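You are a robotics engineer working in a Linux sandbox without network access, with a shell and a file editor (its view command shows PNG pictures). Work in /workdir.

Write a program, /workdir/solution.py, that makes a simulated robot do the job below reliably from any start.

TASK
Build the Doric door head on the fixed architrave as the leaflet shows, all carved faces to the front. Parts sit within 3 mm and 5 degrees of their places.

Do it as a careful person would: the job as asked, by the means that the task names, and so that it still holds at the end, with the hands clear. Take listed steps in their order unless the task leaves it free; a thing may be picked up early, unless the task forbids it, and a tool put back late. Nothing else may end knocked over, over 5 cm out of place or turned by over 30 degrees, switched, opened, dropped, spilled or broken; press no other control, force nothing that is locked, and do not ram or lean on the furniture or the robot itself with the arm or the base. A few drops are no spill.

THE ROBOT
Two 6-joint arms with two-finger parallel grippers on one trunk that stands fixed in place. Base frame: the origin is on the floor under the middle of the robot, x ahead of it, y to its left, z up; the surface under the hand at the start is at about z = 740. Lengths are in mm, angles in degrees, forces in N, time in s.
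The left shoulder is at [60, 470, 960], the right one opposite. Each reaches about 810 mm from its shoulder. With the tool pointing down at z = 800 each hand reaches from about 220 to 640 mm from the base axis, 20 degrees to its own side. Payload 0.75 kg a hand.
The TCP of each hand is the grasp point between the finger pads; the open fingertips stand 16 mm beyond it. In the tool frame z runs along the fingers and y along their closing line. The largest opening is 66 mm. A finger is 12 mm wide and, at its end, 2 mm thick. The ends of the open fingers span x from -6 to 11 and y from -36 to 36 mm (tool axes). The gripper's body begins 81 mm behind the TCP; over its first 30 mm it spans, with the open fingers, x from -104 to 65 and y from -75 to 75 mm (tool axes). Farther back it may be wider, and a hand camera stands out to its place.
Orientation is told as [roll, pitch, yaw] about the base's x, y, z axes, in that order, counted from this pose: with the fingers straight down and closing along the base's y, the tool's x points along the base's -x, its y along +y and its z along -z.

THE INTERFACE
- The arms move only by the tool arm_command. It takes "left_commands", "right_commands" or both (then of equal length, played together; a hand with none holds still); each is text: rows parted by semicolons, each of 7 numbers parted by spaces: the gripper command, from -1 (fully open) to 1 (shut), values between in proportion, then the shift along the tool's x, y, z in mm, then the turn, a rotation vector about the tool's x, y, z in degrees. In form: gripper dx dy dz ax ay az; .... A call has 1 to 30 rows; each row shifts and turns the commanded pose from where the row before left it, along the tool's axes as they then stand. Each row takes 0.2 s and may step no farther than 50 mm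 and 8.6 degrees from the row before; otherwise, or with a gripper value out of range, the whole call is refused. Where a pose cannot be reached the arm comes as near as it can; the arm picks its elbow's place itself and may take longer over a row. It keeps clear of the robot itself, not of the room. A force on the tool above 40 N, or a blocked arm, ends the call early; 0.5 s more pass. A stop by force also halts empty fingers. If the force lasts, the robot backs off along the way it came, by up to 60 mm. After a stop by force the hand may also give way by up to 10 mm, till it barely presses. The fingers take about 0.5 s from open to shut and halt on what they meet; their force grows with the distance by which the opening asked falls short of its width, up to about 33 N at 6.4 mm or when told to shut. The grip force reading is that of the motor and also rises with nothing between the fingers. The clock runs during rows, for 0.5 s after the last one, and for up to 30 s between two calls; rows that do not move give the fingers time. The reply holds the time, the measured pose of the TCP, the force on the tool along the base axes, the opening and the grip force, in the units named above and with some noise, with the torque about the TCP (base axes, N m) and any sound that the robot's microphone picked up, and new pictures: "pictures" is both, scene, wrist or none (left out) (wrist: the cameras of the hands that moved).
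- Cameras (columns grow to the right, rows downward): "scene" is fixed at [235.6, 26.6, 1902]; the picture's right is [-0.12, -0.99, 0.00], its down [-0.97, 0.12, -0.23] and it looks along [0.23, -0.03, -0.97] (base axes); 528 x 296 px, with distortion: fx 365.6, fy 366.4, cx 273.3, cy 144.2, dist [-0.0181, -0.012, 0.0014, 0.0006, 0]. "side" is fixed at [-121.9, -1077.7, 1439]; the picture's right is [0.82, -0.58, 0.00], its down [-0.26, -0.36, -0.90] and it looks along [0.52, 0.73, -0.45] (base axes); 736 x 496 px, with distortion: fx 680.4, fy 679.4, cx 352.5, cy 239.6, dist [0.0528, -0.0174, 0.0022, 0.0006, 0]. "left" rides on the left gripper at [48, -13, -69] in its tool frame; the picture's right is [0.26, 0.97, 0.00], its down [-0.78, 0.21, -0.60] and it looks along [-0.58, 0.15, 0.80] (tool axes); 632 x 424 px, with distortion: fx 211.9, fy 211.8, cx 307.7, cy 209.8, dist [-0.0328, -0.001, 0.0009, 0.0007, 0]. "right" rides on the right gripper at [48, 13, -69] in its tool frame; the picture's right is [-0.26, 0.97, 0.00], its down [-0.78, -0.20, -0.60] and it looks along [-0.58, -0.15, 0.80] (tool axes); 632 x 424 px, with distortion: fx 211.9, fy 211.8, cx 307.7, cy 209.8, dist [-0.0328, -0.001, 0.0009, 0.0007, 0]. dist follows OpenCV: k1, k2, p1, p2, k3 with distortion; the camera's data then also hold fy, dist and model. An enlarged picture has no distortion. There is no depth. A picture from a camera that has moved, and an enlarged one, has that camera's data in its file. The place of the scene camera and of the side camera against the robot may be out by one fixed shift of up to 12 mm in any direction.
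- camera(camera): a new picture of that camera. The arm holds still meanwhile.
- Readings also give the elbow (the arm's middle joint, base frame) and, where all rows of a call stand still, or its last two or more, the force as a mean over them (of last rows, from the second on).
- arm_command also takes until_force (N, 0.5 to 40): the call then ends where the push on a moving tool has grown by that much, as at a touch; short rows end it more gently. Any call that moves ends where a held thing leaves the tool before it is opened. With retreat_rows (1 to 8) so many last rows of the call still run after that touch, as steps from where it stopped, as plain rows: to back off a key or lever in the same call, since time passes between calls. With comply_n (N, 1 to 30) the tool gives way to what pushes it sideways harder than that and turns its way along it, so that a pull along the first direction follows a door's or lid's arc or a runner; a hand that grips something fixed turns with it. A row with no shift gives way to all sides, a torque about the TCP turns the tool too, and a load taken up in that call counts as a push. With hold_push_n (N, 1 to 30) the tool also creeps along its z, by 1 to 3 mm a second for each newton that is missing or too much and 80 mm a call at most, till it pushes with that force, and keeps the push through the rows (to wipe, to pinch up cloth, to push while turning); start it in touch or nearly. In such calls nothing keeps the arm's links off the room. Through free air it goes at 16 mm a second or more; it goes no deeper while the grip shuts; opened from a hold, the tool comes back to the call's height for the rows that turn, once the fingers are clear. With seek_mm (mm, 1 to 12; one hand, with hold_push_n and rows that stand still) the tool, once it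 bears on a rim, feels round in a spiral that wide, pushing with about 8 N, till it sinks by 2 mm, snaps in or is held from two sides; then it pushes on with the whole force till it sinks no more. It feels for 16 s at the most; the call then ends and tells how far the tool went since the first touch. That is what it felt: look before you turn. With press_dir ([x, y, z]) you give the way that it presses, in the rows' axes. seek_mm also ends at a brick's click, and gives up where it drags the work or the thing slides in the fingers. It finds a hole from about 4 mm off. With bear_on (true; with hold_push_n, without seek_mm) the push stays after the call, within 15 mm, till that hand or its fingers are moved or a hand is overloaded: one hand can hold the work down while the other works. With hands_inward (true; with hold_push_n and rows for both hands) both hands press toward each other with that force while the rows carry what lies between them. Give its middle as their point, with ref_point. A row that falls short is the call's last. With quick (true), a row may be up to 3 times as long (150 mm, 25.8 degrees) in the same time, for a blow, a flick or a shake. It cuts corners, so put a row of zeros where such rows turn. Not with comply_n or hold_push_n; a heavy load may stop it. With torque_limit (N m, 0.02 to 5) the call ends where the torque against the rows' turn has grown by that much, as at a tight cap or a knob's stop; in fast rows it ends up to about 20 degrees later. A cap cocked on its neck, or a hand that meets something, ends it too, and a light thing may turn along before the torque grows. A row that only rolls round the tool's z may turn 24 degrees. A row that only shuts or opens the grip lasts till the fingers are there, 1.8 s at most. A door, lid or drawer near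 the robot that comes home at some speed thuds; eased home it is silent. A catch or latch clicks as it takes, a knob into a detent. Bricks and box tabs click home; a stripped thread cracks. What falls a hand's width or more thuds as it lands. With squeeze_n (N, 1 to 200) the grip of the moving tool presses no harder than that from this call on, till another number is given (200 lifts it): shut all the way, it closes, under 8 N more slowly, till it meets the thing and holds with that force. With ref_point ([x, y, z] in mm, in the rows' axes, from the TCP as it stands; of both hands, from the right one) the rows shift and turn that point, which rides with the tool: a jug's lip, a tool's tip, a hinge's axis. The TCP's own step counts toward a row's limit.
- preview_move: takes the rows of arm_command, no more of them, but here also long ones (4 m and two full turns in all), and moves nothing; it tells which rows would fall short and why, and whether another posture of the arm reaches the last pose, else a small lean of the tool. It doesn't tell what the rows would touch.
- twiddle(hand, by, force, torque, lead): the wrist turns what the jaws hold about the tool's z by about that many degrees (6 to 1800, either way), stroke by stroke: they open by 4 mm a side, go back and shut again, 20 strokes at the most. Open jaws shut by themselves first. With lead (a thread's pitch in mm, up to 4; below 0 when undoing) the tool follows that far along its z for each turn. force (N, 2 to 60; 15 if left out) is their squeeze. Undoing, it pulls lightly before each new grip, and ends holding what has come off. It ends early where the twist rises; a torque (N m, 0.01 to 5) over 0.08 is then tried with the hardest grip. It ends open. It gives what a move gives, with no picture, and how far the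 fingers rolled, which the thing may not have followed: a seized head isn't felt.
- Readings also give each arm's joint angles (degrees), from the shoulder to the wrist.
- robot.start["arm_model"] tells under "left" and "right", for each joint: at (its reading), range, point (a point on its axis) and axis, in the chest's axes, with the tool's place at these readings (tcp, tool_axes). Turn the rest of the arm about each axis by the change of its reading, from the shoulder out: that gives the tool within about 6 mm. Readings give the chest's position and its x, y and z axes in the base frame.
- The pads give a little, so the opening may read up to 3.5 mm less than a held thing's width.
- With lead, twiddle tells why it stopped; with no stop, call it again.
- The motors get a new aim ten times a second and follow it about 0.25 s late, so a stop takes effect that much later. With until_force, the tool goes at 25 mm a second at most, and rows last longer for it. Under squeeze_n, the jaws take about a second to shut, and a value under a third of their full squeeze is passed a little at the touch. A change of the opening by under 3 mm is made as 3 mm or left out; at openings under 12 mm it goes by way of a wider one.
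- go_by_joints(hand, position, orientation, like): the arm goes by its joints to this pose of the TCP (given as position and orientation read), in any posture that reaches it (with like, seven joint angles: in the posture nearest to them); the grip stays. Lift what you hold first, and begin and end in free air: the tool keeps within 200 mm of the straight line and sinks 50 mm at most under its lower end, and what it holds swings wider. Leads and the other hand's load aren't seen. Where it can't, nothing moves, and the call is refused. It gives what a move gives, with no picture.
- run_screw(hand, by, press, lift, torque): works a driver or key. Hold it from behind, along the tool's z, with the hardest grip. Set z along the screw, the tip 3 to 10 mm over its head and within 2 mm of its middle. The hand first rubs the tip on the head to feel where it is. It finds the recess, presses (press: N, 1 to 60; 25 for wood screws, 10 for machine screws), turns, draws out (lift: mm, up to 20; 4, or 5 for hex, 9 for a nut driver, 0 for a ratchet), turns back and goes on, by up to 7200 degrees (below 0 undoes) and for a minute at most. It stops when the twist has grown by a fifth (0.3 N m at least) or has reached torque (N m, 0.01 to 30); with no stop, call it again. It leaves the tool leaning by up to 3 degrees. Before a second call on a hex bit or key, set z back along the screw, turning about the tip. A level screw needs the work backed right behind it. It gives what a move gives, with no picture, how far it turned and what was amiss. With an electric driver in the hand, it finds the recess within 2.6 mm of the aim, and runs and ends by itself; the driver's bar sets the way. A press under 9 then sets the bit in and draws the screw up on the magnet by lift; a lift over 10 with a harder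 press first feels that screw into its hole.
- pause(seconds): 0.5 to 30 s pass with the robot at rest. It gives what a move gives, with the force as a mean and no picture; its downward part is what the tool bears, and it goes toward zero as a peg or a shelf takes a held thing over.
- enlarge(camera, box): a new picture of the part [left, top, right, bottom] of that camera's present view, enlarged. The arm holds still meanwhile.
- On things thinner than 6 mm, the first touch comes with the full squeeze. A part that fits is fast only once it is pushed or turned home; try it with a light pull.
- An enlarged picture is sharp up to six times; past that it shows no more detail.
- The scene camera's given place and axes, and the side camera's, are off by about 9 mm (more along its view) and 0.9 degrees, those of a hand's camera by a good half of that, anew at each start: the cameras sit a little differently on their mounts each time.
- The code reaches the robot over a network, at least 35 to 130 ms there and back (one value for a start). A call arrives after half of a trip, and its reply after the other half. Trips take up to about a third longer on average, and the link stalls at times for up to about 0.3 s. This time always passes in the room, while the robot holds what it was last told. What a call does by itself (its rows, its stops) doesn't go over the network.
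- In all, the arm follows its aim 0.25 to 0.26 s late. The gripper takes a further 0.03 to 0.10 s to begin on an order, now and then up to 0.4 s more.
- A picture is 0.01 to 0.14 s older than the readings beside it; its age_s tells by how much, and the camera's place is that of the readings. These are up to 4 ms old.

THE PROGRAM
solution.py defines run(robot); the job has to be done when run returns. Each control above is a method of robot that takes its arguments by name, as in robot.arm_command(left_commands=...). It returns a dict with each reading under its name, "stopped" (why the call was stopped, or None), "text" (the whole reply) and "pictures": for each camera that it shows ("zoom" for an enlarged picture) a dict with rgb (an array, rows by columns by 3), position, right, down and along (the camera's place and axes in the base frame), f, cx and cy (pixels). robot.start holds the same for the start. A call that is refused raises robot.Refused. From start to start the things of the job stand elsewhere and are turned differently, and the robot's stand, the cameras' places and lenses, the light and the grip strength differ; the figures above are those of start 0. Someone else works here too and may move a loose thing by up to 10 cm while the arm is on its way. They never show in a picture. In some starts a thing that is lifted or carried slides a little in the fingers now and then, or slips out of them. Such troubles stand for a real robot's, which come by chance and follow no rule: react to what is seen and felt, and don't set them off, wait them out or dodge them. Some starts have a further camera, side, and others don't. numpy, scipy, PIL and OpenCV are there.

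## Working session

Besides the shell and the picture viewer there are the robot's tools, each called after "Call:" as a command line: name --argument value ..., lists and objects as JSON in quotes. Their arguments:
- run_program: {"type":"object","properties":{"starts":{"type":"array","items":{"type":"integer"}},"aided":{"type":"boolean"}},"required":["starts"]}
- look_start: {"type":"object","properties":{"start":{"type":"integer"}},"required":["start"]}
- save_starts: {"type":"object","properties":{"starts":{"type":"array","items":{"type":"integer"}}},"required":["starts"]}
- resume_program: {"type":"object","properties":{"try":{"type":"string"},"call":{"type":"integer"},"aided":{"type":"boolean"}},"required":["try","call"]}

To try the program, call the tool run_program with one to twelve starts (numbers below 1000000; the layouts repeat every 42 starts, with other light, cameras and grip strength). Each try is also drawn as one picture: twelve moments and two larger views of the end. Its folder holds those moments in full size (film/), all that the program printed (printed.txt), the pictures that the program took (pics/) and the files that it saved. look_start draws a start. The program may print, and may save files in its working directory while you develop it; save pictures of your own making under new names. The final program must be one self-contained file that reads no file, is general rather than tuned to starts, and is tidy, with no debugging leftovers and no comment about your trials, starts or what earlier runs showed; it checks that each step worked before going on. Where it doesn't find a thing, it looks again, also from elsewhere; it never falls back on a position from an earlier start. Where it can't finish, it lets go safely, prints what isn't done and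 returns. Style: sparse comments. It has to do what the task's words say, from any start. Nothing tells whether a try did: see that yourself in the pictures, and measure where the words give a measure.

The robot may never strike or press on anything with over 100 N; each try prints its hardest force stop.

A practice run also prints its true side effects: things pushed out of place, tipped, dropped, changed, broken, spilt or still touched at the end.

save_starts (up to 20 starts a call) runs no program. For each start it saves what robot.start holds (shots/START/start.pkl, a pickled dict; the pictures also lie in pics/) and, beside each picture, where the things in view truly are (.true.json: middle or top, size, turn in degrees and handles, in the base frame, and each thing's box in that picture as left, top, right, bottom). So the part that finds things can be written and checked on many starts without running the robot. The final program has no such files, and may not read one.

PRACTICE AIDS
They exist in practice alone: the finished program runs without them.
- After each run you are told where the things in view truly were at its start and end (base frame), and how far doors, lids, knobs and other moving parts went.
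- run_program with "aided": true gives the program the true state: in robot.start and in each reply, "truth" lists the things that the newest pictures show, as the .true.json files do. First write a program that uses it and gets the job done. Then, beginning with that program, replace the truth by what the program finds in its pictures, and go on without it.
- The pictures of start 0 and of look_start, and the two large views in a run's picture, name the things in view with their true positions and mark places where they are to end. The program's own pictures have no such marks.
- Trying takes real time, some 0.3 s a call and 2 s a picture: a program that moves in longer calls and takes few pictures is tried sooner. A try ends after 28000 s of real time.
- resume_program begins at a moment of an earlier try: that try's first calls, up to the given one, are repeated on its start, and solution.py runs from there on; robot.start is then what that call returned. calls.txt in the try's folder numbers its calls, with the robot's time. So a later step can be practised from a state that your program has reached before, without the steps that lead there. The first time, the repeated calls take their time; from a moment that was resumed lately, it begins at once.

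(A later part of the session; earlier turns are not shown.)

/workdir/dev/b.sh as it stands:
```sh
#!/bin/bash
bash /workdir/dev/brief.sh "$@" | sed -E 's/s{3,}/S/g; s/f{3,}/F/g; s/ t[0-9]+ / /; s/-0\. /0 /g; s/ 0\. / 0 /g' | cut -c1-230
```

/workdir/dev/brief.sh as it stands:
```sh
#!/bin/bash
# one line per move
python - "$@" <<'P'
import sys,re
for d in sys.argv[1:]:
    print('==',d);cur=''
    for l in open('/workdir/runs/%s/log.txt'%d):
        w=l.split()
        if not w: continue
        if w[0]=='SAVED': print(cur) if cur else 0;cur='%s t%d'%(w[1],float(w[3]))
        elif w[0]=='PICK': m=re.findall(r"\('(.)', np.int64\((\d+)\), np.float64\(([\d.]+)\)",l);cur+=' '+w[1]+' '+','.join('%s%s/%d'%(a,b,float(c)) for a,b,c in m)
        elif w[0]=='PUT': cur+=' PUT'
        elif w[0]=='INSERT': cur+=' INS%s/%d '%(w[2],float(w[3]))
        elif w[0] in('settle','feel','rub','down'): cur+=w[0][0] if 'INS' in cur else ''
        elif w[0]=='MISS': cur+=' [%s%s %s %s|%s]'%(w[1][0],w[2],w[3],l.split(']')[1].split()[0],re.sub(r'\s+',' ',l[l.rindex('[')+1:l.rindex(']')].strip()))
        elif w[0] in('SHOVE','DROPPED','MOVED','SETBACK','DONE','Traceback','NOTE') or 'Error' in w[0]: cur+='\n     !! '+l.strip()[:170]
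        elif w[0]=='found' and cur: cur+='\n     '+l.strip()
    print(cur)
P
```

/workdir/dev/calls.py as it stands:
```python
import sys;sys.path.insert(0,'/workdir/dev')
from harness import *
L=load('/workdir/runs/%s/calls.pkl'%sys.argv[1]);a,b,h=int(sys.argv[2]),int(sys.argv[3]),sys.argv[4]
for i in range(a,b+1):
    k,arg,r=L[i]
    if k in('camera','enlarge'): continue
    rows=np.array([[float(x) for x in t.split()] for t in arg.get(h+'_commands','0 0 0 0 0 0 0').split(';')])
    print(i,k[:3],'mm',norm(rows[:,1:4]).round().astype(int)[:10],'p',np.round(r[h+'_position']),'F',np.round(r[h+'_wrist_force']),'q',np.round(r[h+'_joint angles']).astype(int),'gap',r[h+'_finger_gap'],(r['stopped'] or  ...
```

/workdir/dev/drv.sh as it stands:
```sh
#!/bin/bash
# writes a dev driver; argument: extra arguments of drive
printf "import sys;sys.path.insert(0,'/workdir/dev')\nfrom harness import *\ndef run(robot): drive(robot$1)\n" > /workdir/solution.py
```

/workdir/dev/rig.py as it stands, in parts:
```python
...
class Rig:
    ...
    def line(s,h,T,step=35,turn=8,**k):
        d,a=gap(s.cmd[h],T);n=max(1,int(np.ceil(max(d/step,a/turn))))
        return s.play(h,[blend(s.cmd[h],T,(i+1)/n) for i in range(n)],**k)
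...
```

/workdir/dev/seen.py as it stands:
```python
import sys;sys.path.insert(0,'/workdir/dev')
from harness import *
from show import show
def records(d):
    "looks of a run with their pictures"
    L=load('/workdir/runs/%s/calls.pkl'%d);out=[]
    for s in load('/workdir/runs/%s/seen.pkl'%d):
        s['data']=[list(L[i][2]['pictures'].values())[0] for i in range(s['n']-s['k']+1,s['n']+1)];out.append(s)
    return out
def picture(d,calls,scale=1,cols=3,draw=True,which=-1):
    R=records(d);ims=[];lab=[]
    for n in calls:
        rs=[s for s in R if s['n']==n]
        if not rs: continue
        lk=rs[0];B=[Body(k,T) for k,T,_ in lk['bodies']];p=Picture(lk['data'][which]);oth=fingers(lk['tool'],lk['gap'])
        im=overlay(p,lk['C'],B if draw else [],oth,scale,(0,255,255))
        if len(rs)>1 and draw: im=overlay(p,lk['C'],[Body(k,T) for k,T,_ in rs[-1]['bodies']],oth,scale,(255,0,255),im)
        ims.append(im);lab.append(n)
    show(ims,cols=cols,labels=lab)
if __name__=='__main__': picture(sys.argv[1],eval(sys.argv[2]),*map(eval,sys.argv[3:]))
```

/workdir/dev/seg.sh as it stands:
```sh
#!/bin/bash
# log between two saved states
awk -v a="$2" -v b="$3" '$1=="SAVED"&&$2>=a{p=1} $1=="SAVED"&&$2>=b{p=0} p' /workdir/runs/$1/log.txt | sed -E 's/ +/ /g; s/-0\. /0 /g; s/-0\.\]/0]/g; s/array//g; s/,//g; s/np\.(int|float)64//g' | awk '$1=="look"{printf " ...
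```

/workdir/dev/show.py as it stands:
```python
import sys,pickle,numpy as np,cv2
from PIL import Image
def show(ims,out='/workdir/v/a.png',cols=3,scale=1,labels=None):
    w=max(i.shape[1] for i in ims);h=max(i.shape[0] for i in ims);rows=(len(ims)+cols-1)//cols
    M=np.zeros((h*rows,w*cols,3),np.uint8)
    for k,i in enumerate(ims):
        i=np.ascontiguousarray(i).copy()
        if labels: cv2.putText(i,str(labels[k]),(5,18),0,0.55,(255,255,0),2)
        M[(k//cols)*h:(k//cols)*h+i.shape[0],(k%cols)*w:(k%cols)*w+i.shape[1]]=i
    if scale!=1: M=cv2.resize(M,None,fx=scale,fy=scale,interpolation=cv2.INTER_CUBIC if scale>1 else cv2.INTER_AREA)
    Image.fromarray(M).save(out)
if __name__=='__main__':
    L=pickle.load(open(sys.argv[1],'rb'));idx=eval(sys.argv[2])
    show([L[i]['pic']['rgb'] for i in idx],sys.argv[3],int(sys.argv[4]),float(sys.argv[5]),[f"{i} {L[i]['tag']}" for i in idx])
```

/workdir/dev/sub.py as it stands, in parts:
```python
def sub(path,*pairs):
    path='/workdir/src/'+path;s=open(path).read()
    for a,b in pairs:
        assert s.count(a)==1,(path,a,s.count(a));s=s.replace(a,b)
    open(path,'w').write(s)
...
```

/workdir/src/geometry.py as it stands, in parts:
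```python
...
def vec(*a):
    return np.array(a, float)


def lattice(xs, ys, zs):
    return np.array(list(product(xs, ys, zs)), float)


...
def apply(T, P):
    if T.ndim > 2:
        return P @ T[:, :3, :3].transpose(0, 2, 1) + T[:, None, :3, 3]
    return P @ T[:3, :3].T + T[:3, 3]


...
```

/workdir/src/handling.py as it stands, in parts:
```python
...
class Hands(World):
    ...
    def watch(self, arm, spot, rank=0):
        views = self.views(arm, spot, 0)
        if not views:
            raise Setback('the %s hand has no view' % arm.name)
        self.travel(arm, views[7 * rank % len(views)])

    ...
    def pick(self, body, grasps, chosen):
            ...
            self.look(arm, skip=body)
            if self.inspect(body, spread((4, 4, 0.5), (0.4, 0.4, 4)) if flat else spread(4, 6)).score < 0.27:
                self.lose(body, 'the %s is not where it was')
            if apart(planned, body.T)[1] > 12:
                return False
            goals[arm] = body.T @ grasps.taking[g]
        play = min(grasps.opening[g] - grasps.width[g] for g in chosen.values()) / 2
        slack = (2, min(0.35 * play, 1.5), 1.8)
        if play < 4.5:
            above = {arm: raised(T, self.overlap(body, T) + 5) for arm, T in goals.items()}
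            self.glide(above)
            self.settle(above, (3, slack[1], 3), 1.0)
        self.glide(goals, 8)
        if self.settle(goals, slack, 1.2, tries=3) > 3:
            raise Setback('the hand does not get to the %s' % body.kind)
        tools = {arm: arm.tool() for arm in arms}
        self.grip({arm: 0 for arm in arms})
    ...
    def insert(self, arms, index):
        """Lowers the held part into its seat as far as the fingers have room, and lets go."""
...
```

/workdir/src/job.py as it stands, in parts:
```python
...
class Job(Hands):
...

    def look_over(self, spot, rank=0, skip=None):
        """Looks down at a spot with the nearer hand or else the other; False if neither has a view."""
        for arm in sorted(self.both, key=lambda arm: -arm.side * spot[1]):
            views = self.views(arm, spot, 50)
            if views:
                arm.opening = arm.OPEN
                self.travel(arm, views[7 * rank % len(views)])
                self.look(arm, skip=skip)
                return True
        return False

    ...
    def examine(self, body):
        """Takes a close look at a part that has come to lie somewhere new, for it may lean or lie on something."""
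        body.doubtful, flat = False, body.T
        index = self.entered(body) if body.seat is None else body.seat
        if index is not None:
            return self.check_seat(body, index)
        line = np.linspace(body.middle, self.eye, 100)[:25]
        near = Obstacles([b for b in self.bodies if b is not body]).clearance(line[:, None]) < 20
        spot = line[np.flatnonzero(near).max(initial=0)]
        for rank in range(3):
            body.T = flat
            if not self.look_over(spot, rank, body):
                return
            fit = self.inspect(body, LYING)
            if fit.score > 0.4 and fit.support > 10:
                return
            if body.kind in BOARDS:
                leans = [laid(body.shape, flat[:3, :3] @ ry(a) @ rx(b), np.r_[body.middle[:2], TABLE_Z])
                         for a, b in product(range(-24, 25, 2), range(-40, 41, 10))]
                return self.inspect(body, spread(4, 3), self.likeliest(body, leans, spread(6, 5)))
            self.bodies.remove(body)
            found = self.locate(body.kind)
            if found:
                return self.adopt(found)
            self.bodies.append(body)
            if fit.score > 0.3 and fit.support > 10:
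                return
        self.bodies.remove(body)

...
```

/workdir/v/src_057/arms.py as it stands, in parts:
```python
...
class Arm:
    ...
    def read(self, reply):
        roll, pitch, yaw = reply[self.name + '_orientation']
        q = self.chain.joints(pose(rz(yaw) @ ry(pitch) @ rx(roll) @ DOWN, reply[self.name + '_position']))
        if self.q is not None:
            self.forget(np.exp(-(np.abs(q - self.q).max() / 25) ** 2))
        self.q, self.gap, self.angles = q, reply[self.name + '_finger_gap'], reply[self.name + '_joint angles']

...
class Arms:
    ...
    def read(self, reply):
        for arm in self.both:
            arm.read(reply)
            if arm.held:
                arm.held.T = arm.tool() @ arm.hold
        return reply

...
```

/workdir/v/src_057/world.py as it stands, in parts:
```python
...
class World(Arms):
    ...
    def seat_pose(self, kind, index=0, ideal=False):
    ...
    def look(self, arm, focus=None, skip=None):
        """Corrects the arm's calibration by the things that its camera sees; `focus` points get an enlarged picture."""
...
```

```bash
cd /workdir && python dev/seen.py 062_start63 "[555,572,575,590,593,608]" 1 2 && python dev/calls.py 062_start63 552 558 left | cut -c1-200; bash dev/seg.sh 062_start63 600 625 | grep -v "still\|stays" | cut -c1-200 | head -30
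```

```text
553 arm mm [0] p [ 63. 252. 934.] F [ 0. -2. -0.] q [ 90 -21   0 136   0  65   0] gap 37.8 
554 arm mm [14 16 20 27 35 41 41 41 41 41] p [485. -43. 791.] F [-5.  8.  2.] q [ 55  54   0  67 -42  23  56] gap 37.8 
556 arm mm [7 8 8 8 0] p [493. -46. 778.] F [-4.  4. 11.] q [ 54  56   0  66 -49  19  62] gap 37.8 
557 arm mm [21  0] p [494. -45. 777.] F [-2. -1. 16.] q [ 54  56   0  66 -49  19  62] gap 37.8 
558 arm mm [0 0 0] p [495. -33. 757.] F [-3.  2.  8.] q [ 53  58   0  67 -48  19  62] gap 45.6 
SAVED 606 t 932.7 real 634.64 cpu 114.83
L1.05/0.44 #608  refit dentil 0.44 26 [-1. 0.1 0 0. 0 -2.3]
 refit dentil 0.48 27 [-4.7 -0.9 -7.5 82. 30.6 15. ]
 locate dentil [312. 8.] 0.42 0.48 [504.2 -65.4 750.2] [-0.7 0 10. ]
SAVED 608 t 940.0 real 637.9 cpu 117.14
PLAN dentil 3 inf 17.36 3.28 inf True
PICK dentil [504.2 -65.4 750.2] [('r' (214) (27.7) ([ 0. -4. 15.]) ([ 0.7 0.1 -0.7]))]
L1.05/0.4 #611  refit dentil 0.54 117 [ 1.3 -0.1 0.3 -1.1 3.8 1. ]
 settle r [ 0.6 -1.9 -1.8 -0.1 0 -0.1] 1.34
 settle r [-0.1 -1.9 -1.2 -0.2 0.1 0 ] 1.21
 settle r [-0.1 0.3 1.3 0.6 -0.2 0.3] 0.58
 gaps [26.5]
L0.82/0.42 #617  refit dentil 0.44 87 [-0.8 -0.5 0.3 0.1 -0.1 0.4]
PUT dentil [404.1 0 740. ] [ 0. 0. -90.]
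L1.02/0.41 #619  refit dentil 0.47 88 [ 0.3 -0.6 0. 0.5 0 0.5]
L0.65/0.41 #625  refit dentil 0.44 116 [-0.6 -0.1 -0.3 0.1 0. 0.3]
```

View /workdir/v/a.png

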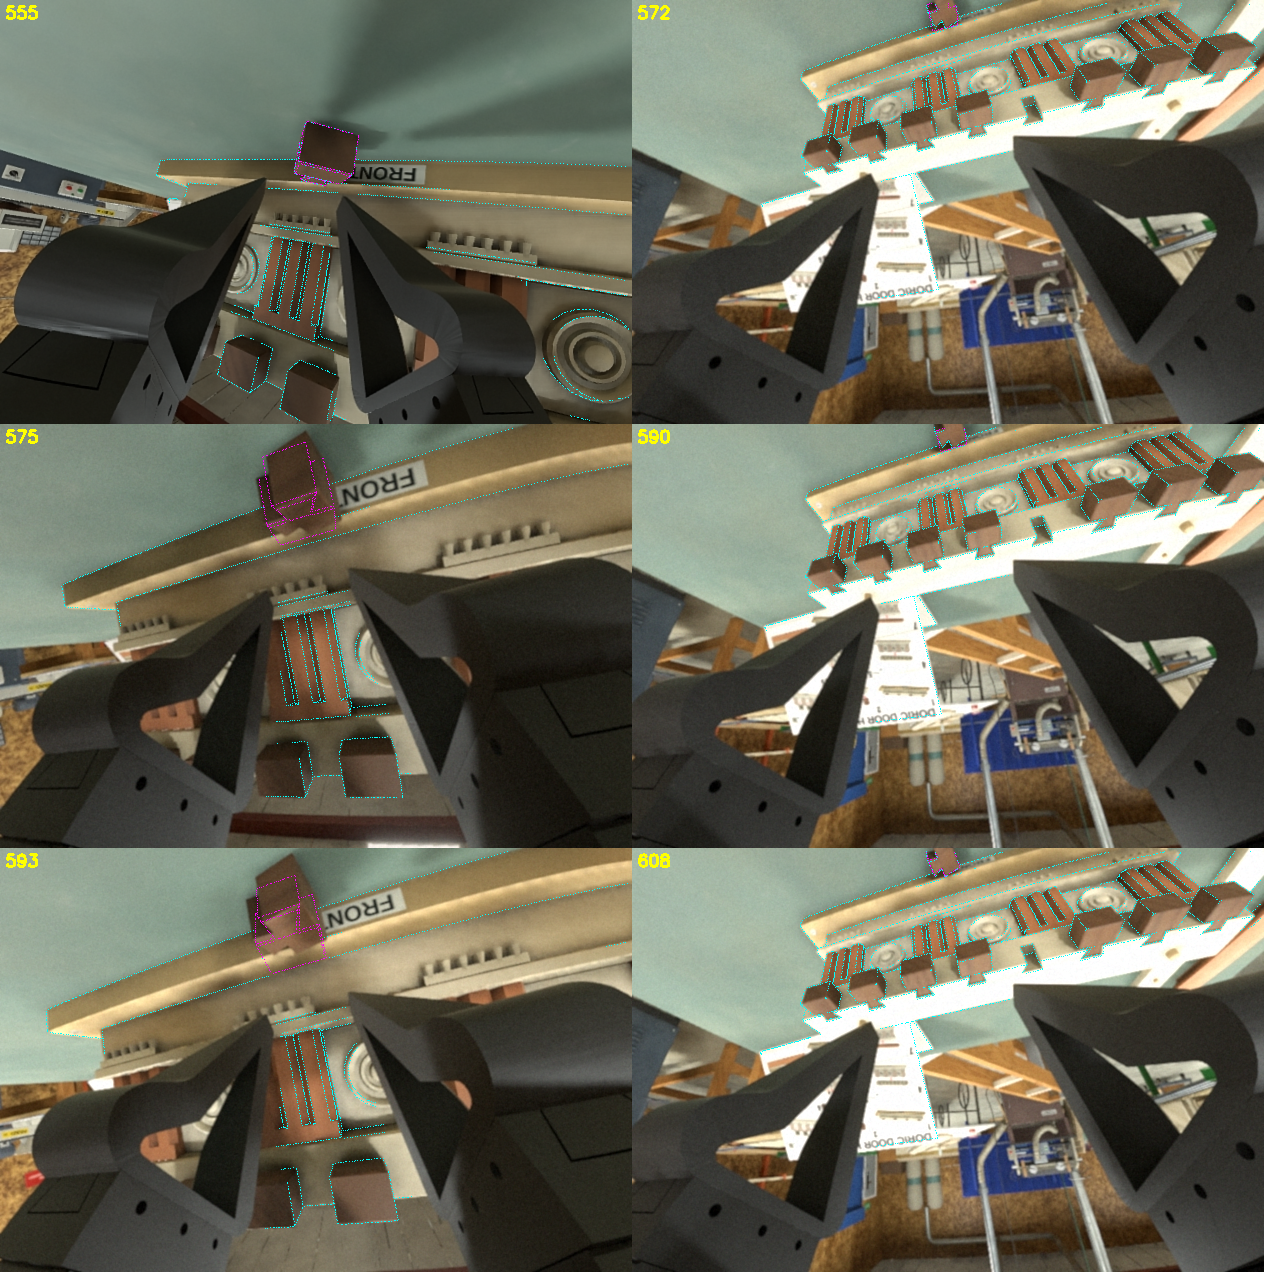

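```bash
cd /workdir && ls -d runs/0{3,4,5,6}*_* | wc -l; for n in 031 049 057 062; do echo "== $n: $(ls -d runs/${n}_* | wc -l)"; cat runs/${n}_*/printed.txt | cut -c1-75 | sed -E 's/row [0-9]+ \((left|right) hand\)//' | sort | uniq -c | sort -rn; done; grep -l "does not get to" runs/0[3-6]*/printed.txt
```

```text
81
== 031: 2
      2 The door head is built.
      1 Setback: the triglyph is not where it was
      1 Setback: a move was stopped: stopped in : the held thing l
      1 Setback: a move was stopped: stopped in : the held thing 
== 049: 10
      9 The door head is built.
      4 Setback: a triglyph is missing
      3 Setback: the triglyph is not where it was
      2 Setback: the triglyph did not stay where it was put
      2 Setback: the panel is not where it was
      1 Setback: there is no way for the right hand
      1 Setback: a part has been moved
      1 Setback: a move was stopped: stopped in : the held thing l
      1 Setback: a move was stopped: stopped in : the held thing 
      1 Setback: a crown is missing
== 057: 8
      7 The door head is built.
      6 Setback: there is no place for the panel
      2 Setback: a move was stopped: stopped in : the held thing 
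      1 Setback: the panel is not where it was
      1 Setback: the panel cannot be seated as it is held
      1 Setback: a part has been moved
      1 Setback: a move was stopped: stopped in : the held thing l
      1 Setback: a move was stopped: stopped in : the held thing
      1 Setback: a move was stopped: stopped in : the force on the
== 062: 10
     10 The door head is built.
      6 Setback: a move was stopped: stopped in : the held thing l
      5 Setback: a move was stopped: stopped in : the held thing 
      2 Setback: the triglyph is not where it was
      2 Setback: the dentil is not where it was
      2 Setback: a part has been moved
      1 Setback: the hand does not get to the dentil
runs/061_start153/printed.txt
runs/062_start63/printed.txt
```

```bash
cd /workdir && python - <<'EOF'
import re,glob,numpy as np,collections
D=collections.defaultdict(list)
for f in sorted(glob.glob('runs/0[4-6]*/log.txt')):
    L=open(f).read().split('\n')
    for i,l in enumerate(L):
        if l.startswith('PICK'):
            kind=l.split()[1]
            for m in L[i+1:i+14]:
                if m.startswith('PICK') or 'gaps' in m: break
                if m.strip().startswith('settle'):
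                    e=[float(x) for x in re.findall(r'-?\d+\.?\d*',m.split('[')[1].split(']')[0])]
                    D[kind].append((np.hypot(e[0],e[1]),e[2],f.split('/')[1]));break
for k,v in D.items():
    a=np.array([x[0] for x in v]);print(k,len(v),np.percentile(a,[50,90,99,100]).round(1),[(x[2],round(x[0],1),x[1]) for x in v if x[0]>4.5 or abs(x[1])>6][:12])
EOF
```

```text
band 96 [1.3 2.6 4.1 5. ] [('048_start43', np.float64(5.0), -5.4)]
triglyph 259 [1.2 2.4 3.4 4. ] []
panel 174 [1.2 2.5 4.1 4.2] []
dentil 349 [1.1 2.5 3.7 7.7] [('061_start153', np.float64(4.0), -7.7), ('062_start63', np.float64(7.7), -16.2)]
corona 85 [0.9 2.1 3.  3.1] []
crown 87 [0.9 1.7 2.4 2.5] []
```

```bash
cd /workdir && cp -r src v/src_062 && cat > /tmp/e.py <<'EOF'
import sys; sys.path.insert(0,'dev')
from sub import *
sub('handling.py',('if play < 4.5:','if play < 5.5:'))
sub('job.py',
('''    def look_over(self, spot, rank=0, skip=None):''','''    def look_over(self, spot, rank=0, focus=None, skip=None):'''),
('''                self.look(arm, skip=skip)
                return True''','''                self.look(arm, focus, skip)
                return True'''),
('''        spot = line[np.flatnonzero(near).max(initial=0)]
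        for rank in range(3):
            body.T = flat
            if not self.look_over(spot, rank, body):
''','''        ends = line[[0, np.flatnonzero(near).max(initial=0)]]
        focus = np.vstack([end + lattice(*[(-1, 1)] * 3) * body.shape.hi[0] for end in ends])
        for rank in range(3):
            body.T = flat
            if not self.look_over(ends.mean(0), rank, focus, body):
'''))
EOF
python /tmp/e.py; bash dev/drv.sh ",'062_start63/state570.pkl',limit=8,until=lambda J:J.undone()['dentil']==0"
```

```text
(no output)
```

Call:
resume_program --try "062_start63" --call 570

```text
start 63: the program ran to its end; ended at 951 s after 46 calls; force stops 0; side effects: none; picture: runs/063_start63/film.png
truly, at the start (base frame, mm): grooved triglyph middle [365.0, -257.0, 779.0], turned -124.0 degrees; grooved triglyph middle [462.0, -472.0, 779.0], turned -127.0 degrees; grooved triglyph middle [522.0, -336.0, 779.0], turned -99.0 degrees; grooved triglyph middle [680.0, -372.0, 779.0], turned -113.0 degrees; rosette panel middle [602.0, -305.0, 773.0], turned -86.0 degrees; rosette panel middle [610.0, -457.0, 773.0], turned -94.0 degrees; rosette panel middle [692.0, -263.0, 773.0], turned -58.0 degrees; slotted dentil band middle [649.0, 257.0, 762.0], turned -3.0 degrees; dovetailed dentil middle [406.0, 110.0, 751.0], turned -87.0 degrees; dovetailed dentil middle [479.0, 185.0, 751.0], turned -63.0 degrees; dovetailed dentil middle [489.0, 79.0, 751.0], turned -100.0 degrees; dovetailed dentil middle [507.0, 28.0, 751.0], turned -82.0 degrees; dovetailed dentil middle [425.0, -52.0, 751.0], turned -74.0 degrees; dovetailed dentil middle [477.0, -106.0, 751.0], turned -57.0 degrees; dovetailed dentil middle [504.0, -50.0, 751.0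], turned -124.0 degrees; dovetailed dentil middle [409.0, -189.0, 751.0], turned -73.0 degrees
truly, at the end (base frame, mm): grooved triglyph middle [570.0, -191.0, 837.0], turned -90.0 degrees; grooved triglyph middle [570.0, 37.0, 837.0], turned -90.0 degrees; grooved triglyph middle [570.0, 151.0, 837.0], turned -90.0 degrees; grooved triglyph middle [570.0, -77.0, 837.0], turned -90.0 degrees; rosette panel middle [570.0, -134.0, 831.0], turned -90.0 degrees; rosette panel middle [570.0, -20.0, 831.0], turned -90.0 degrees; rosette panel middle [570.0, 94.0, 831.0], turned -90.0 degrees; slotted dentil band middle [569.0, -20.0, 886.0], turned -90.0 degrees; dovetailed dentil middle [543.0, 55.0, 888.0], turned -90.0 degrees; dovetailed dentil middle [543.0, 155.0, 888.0], turned -90.0 degrees; dovetailed dentil middle [543.0, 105.0, 888.0], turned -90.0 degrees; dovetailed dentil middle [543.0, -45.0, 888.0], turned -90.0 degrees; dovetailed dentil middle [543.0, -195.0, 888.0], turned -90.0 degrees; dovetailed dentil middle [543.0, -95.0, 888.0], turned -90.0 degrees; dovetailed dentil middle [543.0, 5.0, 888.0], turned -90.0 degrees; dovetailed dentil middle [543.0, -145.0, 888.0], turned -90.0 degrees
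```

```bash
cd /workdir && bash dev/b.sh 063_start63; head -24 runs/063_start63/log.txt | cut -c1-200
```

```text
== 063_start63
570 t0
573 dentil r218/27 PUT
589 dentil l45/28 INS3/0 SFd [d3 0.39 0.41|0.1 -0.4 0 0 -1. 0.5]
616 t951
     !! DONE stopped
616 t951
SAVED 570 t 0 real 0 cpu 1.48
  look r blur 1.06 score 0.51 2257 [ 0.3 -0.3 -0.1  0.   0.  -0. ] []
   # 3
  refit dentil 0.39 56 [ 0.7 -0.2 -0.  -0.  -0.  -2.7]
  refit dentil 0.41 163 [-0.1  0.3 -0.  -0.  -0.   1.5]
SAVED 573 t 887.1 real 4.75 cpu 2.02
PLAN dentil 3 inf 17.19 3.57 inf True
PICK dentil [504.4 -65.6 751.5] [('r', np.int64(218), np.float64(27.7), array([ 0., -4., 15.]), array([ 0.7,  0.2, -0.6]))]
  look r blur 1.04 score 0.44 340 [-0.1  0.1  0.3  0.1  0.  -0. ] []
   # 6
  refit dentil 0.53 122 [ 0.3  0.2 -0.3  0.  -0.   0.5]
   settle r [-0.7 -0.1  0.6  0.1 -0.2 -0.4] 0.32
   settle r [ 0.   0.3 -0.6 -0.4 -0.   0.1] 0.3
  gaps [26.5]
  look r blur 0.94 score 0.47 583 [ 0.2 -0.2 -0.4 -0.   0.  -0.1] []
   # 11
  refit dentil 0.42 89 [ 0.4 -0.2 -0.1 -0.1 -0.3  0.4]
PUT dentil [404.1  -0.  740. ] [  0.   0. -90.]
  look r blur 1.01 score 0.49 84 [ 0.2 -0.4  0.  -0.1 -0.1 -0.1] []
   # 13
  refit dentil 0.45 89 [ 0.3  0.4 -0.2  0.3 -0.2  0.4]
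  look r blur 0.66 score 0.43 95 [-0.1 -0.1 -0.1 -0.   0.  -0. ] []
   # 19
  refit dentil 0.44 118 [-0.7 -0.2 -0.5  0.1  0.1  0.5]
```

```bash
cd /workdir && cat >> dev/harness.py <<'EOF'
def front(J):
    out=[]
    for arm in J.both:
        spot=apply(J.seat_pose('corona'),vec(-170*arm.side,-29,12));J.watch(arm,spot);J.look(arm,spot+lattice((0,),(-60,60),(-45,45)))
        (w,z),C=J.sight
        out.append(cv2.resize(np.ascontiguousarray(z.rgb[::-1,::-1,::-1]),(760,510)))
    cv2.imwrite('front.png',np.hstack(out));raise Stop
EOF
grep -n "class Picture" -A22 src/vision.py | head -40; bash dev/drv.sh ",'062_start64/state856.pkl',before=front"
```

```text
19:class Picture:
20-    def __init__(self, data):
21-        self.rgb, self.given = data['rgb'], camera_pose(data)
22-        self.size = np.array(self.rgb.shape[1::-1])
23-        self.f, self.c = vec(data['f'], data.get('fy', data['f'])), vec(data['cx'], data['cy'])
24-        self.dist = np.zeros(5) if data.get('dist') is None else np.array(data['dist'], float)
25-        self.tone = cv2.GaussianBlur(np.sqrt(self.rgb.astype('f4') + 6), (0, 0), 0.8)
26-        self.gx, self.gy = (cv2.Scharr(self.tone, -1, a, b, scale=1 / 32) for a, b in ((1, 0), (0, 1)))
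27-        self.hue = 2 * np.log(self.tone[..., :2] / self.tone[..., 1:])
28-        self.red = self.hue[..., 0].copy()
29-        self.glare = cv2.GaussianBlur((self.rgb[..., 0] > GLARE).astype('f4'), (0, 0), 0.8)
30-        self.grain = max(0.025, float(np.median(norm(self.gx[::3, ::3]))))
31-
32-    def redness(self, table):
33-        """The redness beyond the table's hue; where glare cuts the red off, the yellowness tells how red it is at least."""
34-        red, yellow = cv2.split(self.hue - np.float32(table))
35-        return np.where(self.glare > 0.5, np.maximum(red, np.clip(0.09 + 1.9 * yellow, 0.18, 0.33)), red)
36-
37-    def project(self, Q):
38-        x, y = (Q[:, :2] / np.maximum(Q[:, 2:], 1.0)).T
39-        k1, k2, p1, p2, k3 = self.dist
40-        r = np.minimum(x * x + y * y, 1.3 * norm(self.c / self.f) ** 2)
41-        g = 1 + r * (k1 + r * (k2 + r * k3))
```

Call:
resume_program --try "062_start64" --call 856

```text
start 64: the program ran to its end; ended at 1394 s after 7 calls; force stops 0; side effects: none; picture: runs/064_start64/film.png
truly, at the start (base frame, mm): grooved triglyph middle [383.0, -246.0, 779.0], turned -54.0 degrees; grooved triglyph middle [429.0, -414.0, 779.0], turned -129.0 degrees; grooved triglyph middle [473.0, -300.0, 779.0], turned -70.0 degrees; grooved triglyph middle [509.0, -467.0, 779.0], turned -82.0 degrees; rosette panel middle [607.0, -320.0, 773.0], turned -93.0 degrees; rosette panel middle [644.0, -436.0, 773.0], turned -101.0 degrees; rosette panel middle [667.0, -274.0, 773.0], turned -92.0 degrees; slotted dentil band middle [733.0, 238.0, 762.0], turned 1.0 degrees; dovetailed dentil middle [385.0, 192.0, 751.0], turned -90.0 degrees; dovetailed dentil middle [379.0, 78.0, 751.0],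 turned -83.0 degrees; dovetailed dentil middle [431.0, 92.0, 751.0], turned -66.0 degrees; dovetailed dentil middle [404.0, -49.0, 751.0], turned -112.0 degrees; dovetailed dentil middle [496.0, 47.0, 751.0], turned -109.0 degrees; dovetailed dentil middle [487.0, -7.0, 751.0], turned -107.0 degrees; dovetailed dentil middle [457.0, -108.0, 751.0], turned -66.0 degrees; dovetailed dentil middle [488.0, -228.0, 751.0], turned -59.0 degrees
truly, at the end (base frame, mm): grooved triglyph middle [570.0, 37.0, 837.0], turned -90.0 degrees; grooved triglyph middle [570.0, -77.0, 837.0], turned -90.0 degrees; grooved triglyph middle [570.0, -191.0, 837.0], turned -90.0 degrees; grooved triglyph middle [570.0, 151.0, 837.0], turned -90.0 degrees; rosette panel middle [570.0, -134.0, 831.0], turned -90.0 degrees; rosette panel middle [570.0, 94.0, 831.0], turned -90.0 degrees; rosette panel middle [570.0, -20.0, 831.0], turned -90.0 degrees; slotted dentil band middle [568.0, -19.0, 886.0], turned -90.0 degrees; dovetailed dentil middle [543.0, 156.0, 888.0], turned -90.0 degrees; dovetailed dentil middle [543.0, -44.0, 888.0], turned -90.0 degrees; dovetailed dentil middle [543.0, 106.0, 888.0], turned -90.0 degrees; dovetailed dentil middle [543.0, -94.0, 888.0], turned -90.0 degrees; dovetailed dentil middle [543.0, 56.0, 888.0], turned -90.0 degrees; dovetailed dentil middle [543.0, 6.0, 888.0], turned -90.0 degrees; dovetailed dentil middle [543.0, -144.0, 888.0], turned -90.0 degrees; dovetailed dentil middle [543.0, -194.0, 888.0], turned -90.0 degrees
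```

```bash
cd /workdir && cat runs/064_start64/log.txt | cut -c1-200; ls runs/064_start64/
```

```text
  look l blur 1.01 score 0.51 1961 [ 0.5  0.1 -0.7  0.   0.1  0.1] []
   # 3
  look r blur 0.97 score 0.49 1840 [-0.4 -0.5  0.1  0.1  0.1 -0. ] []
   # 7
DONE stopped
SAVED 863 t 1393.3 real 13.52 cpu 2.68
calls.pkl
calls.txt
film
film.png
front.png
log.txt
pics
printed.txt
seen.pkl
solution.py
state863.pkl
```

View /workdir/runs/064_start64/front.png

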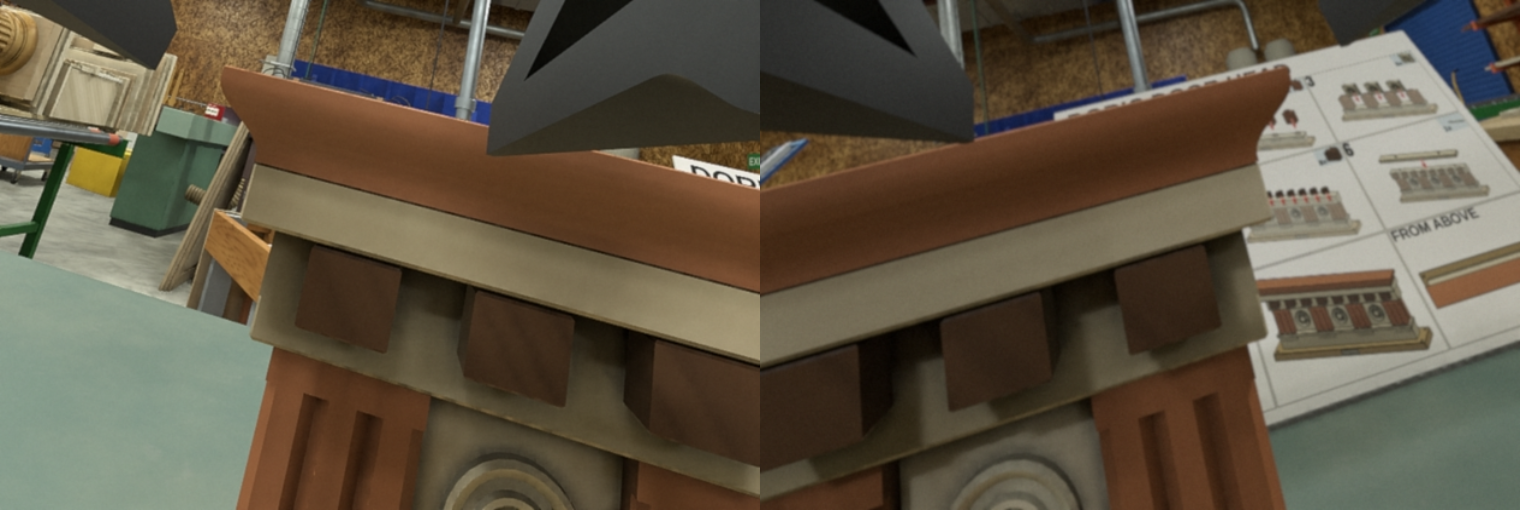

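```bash
cd /workdir && bash dev/drv.sh ",limit=12"
```

```text
(no output)
```

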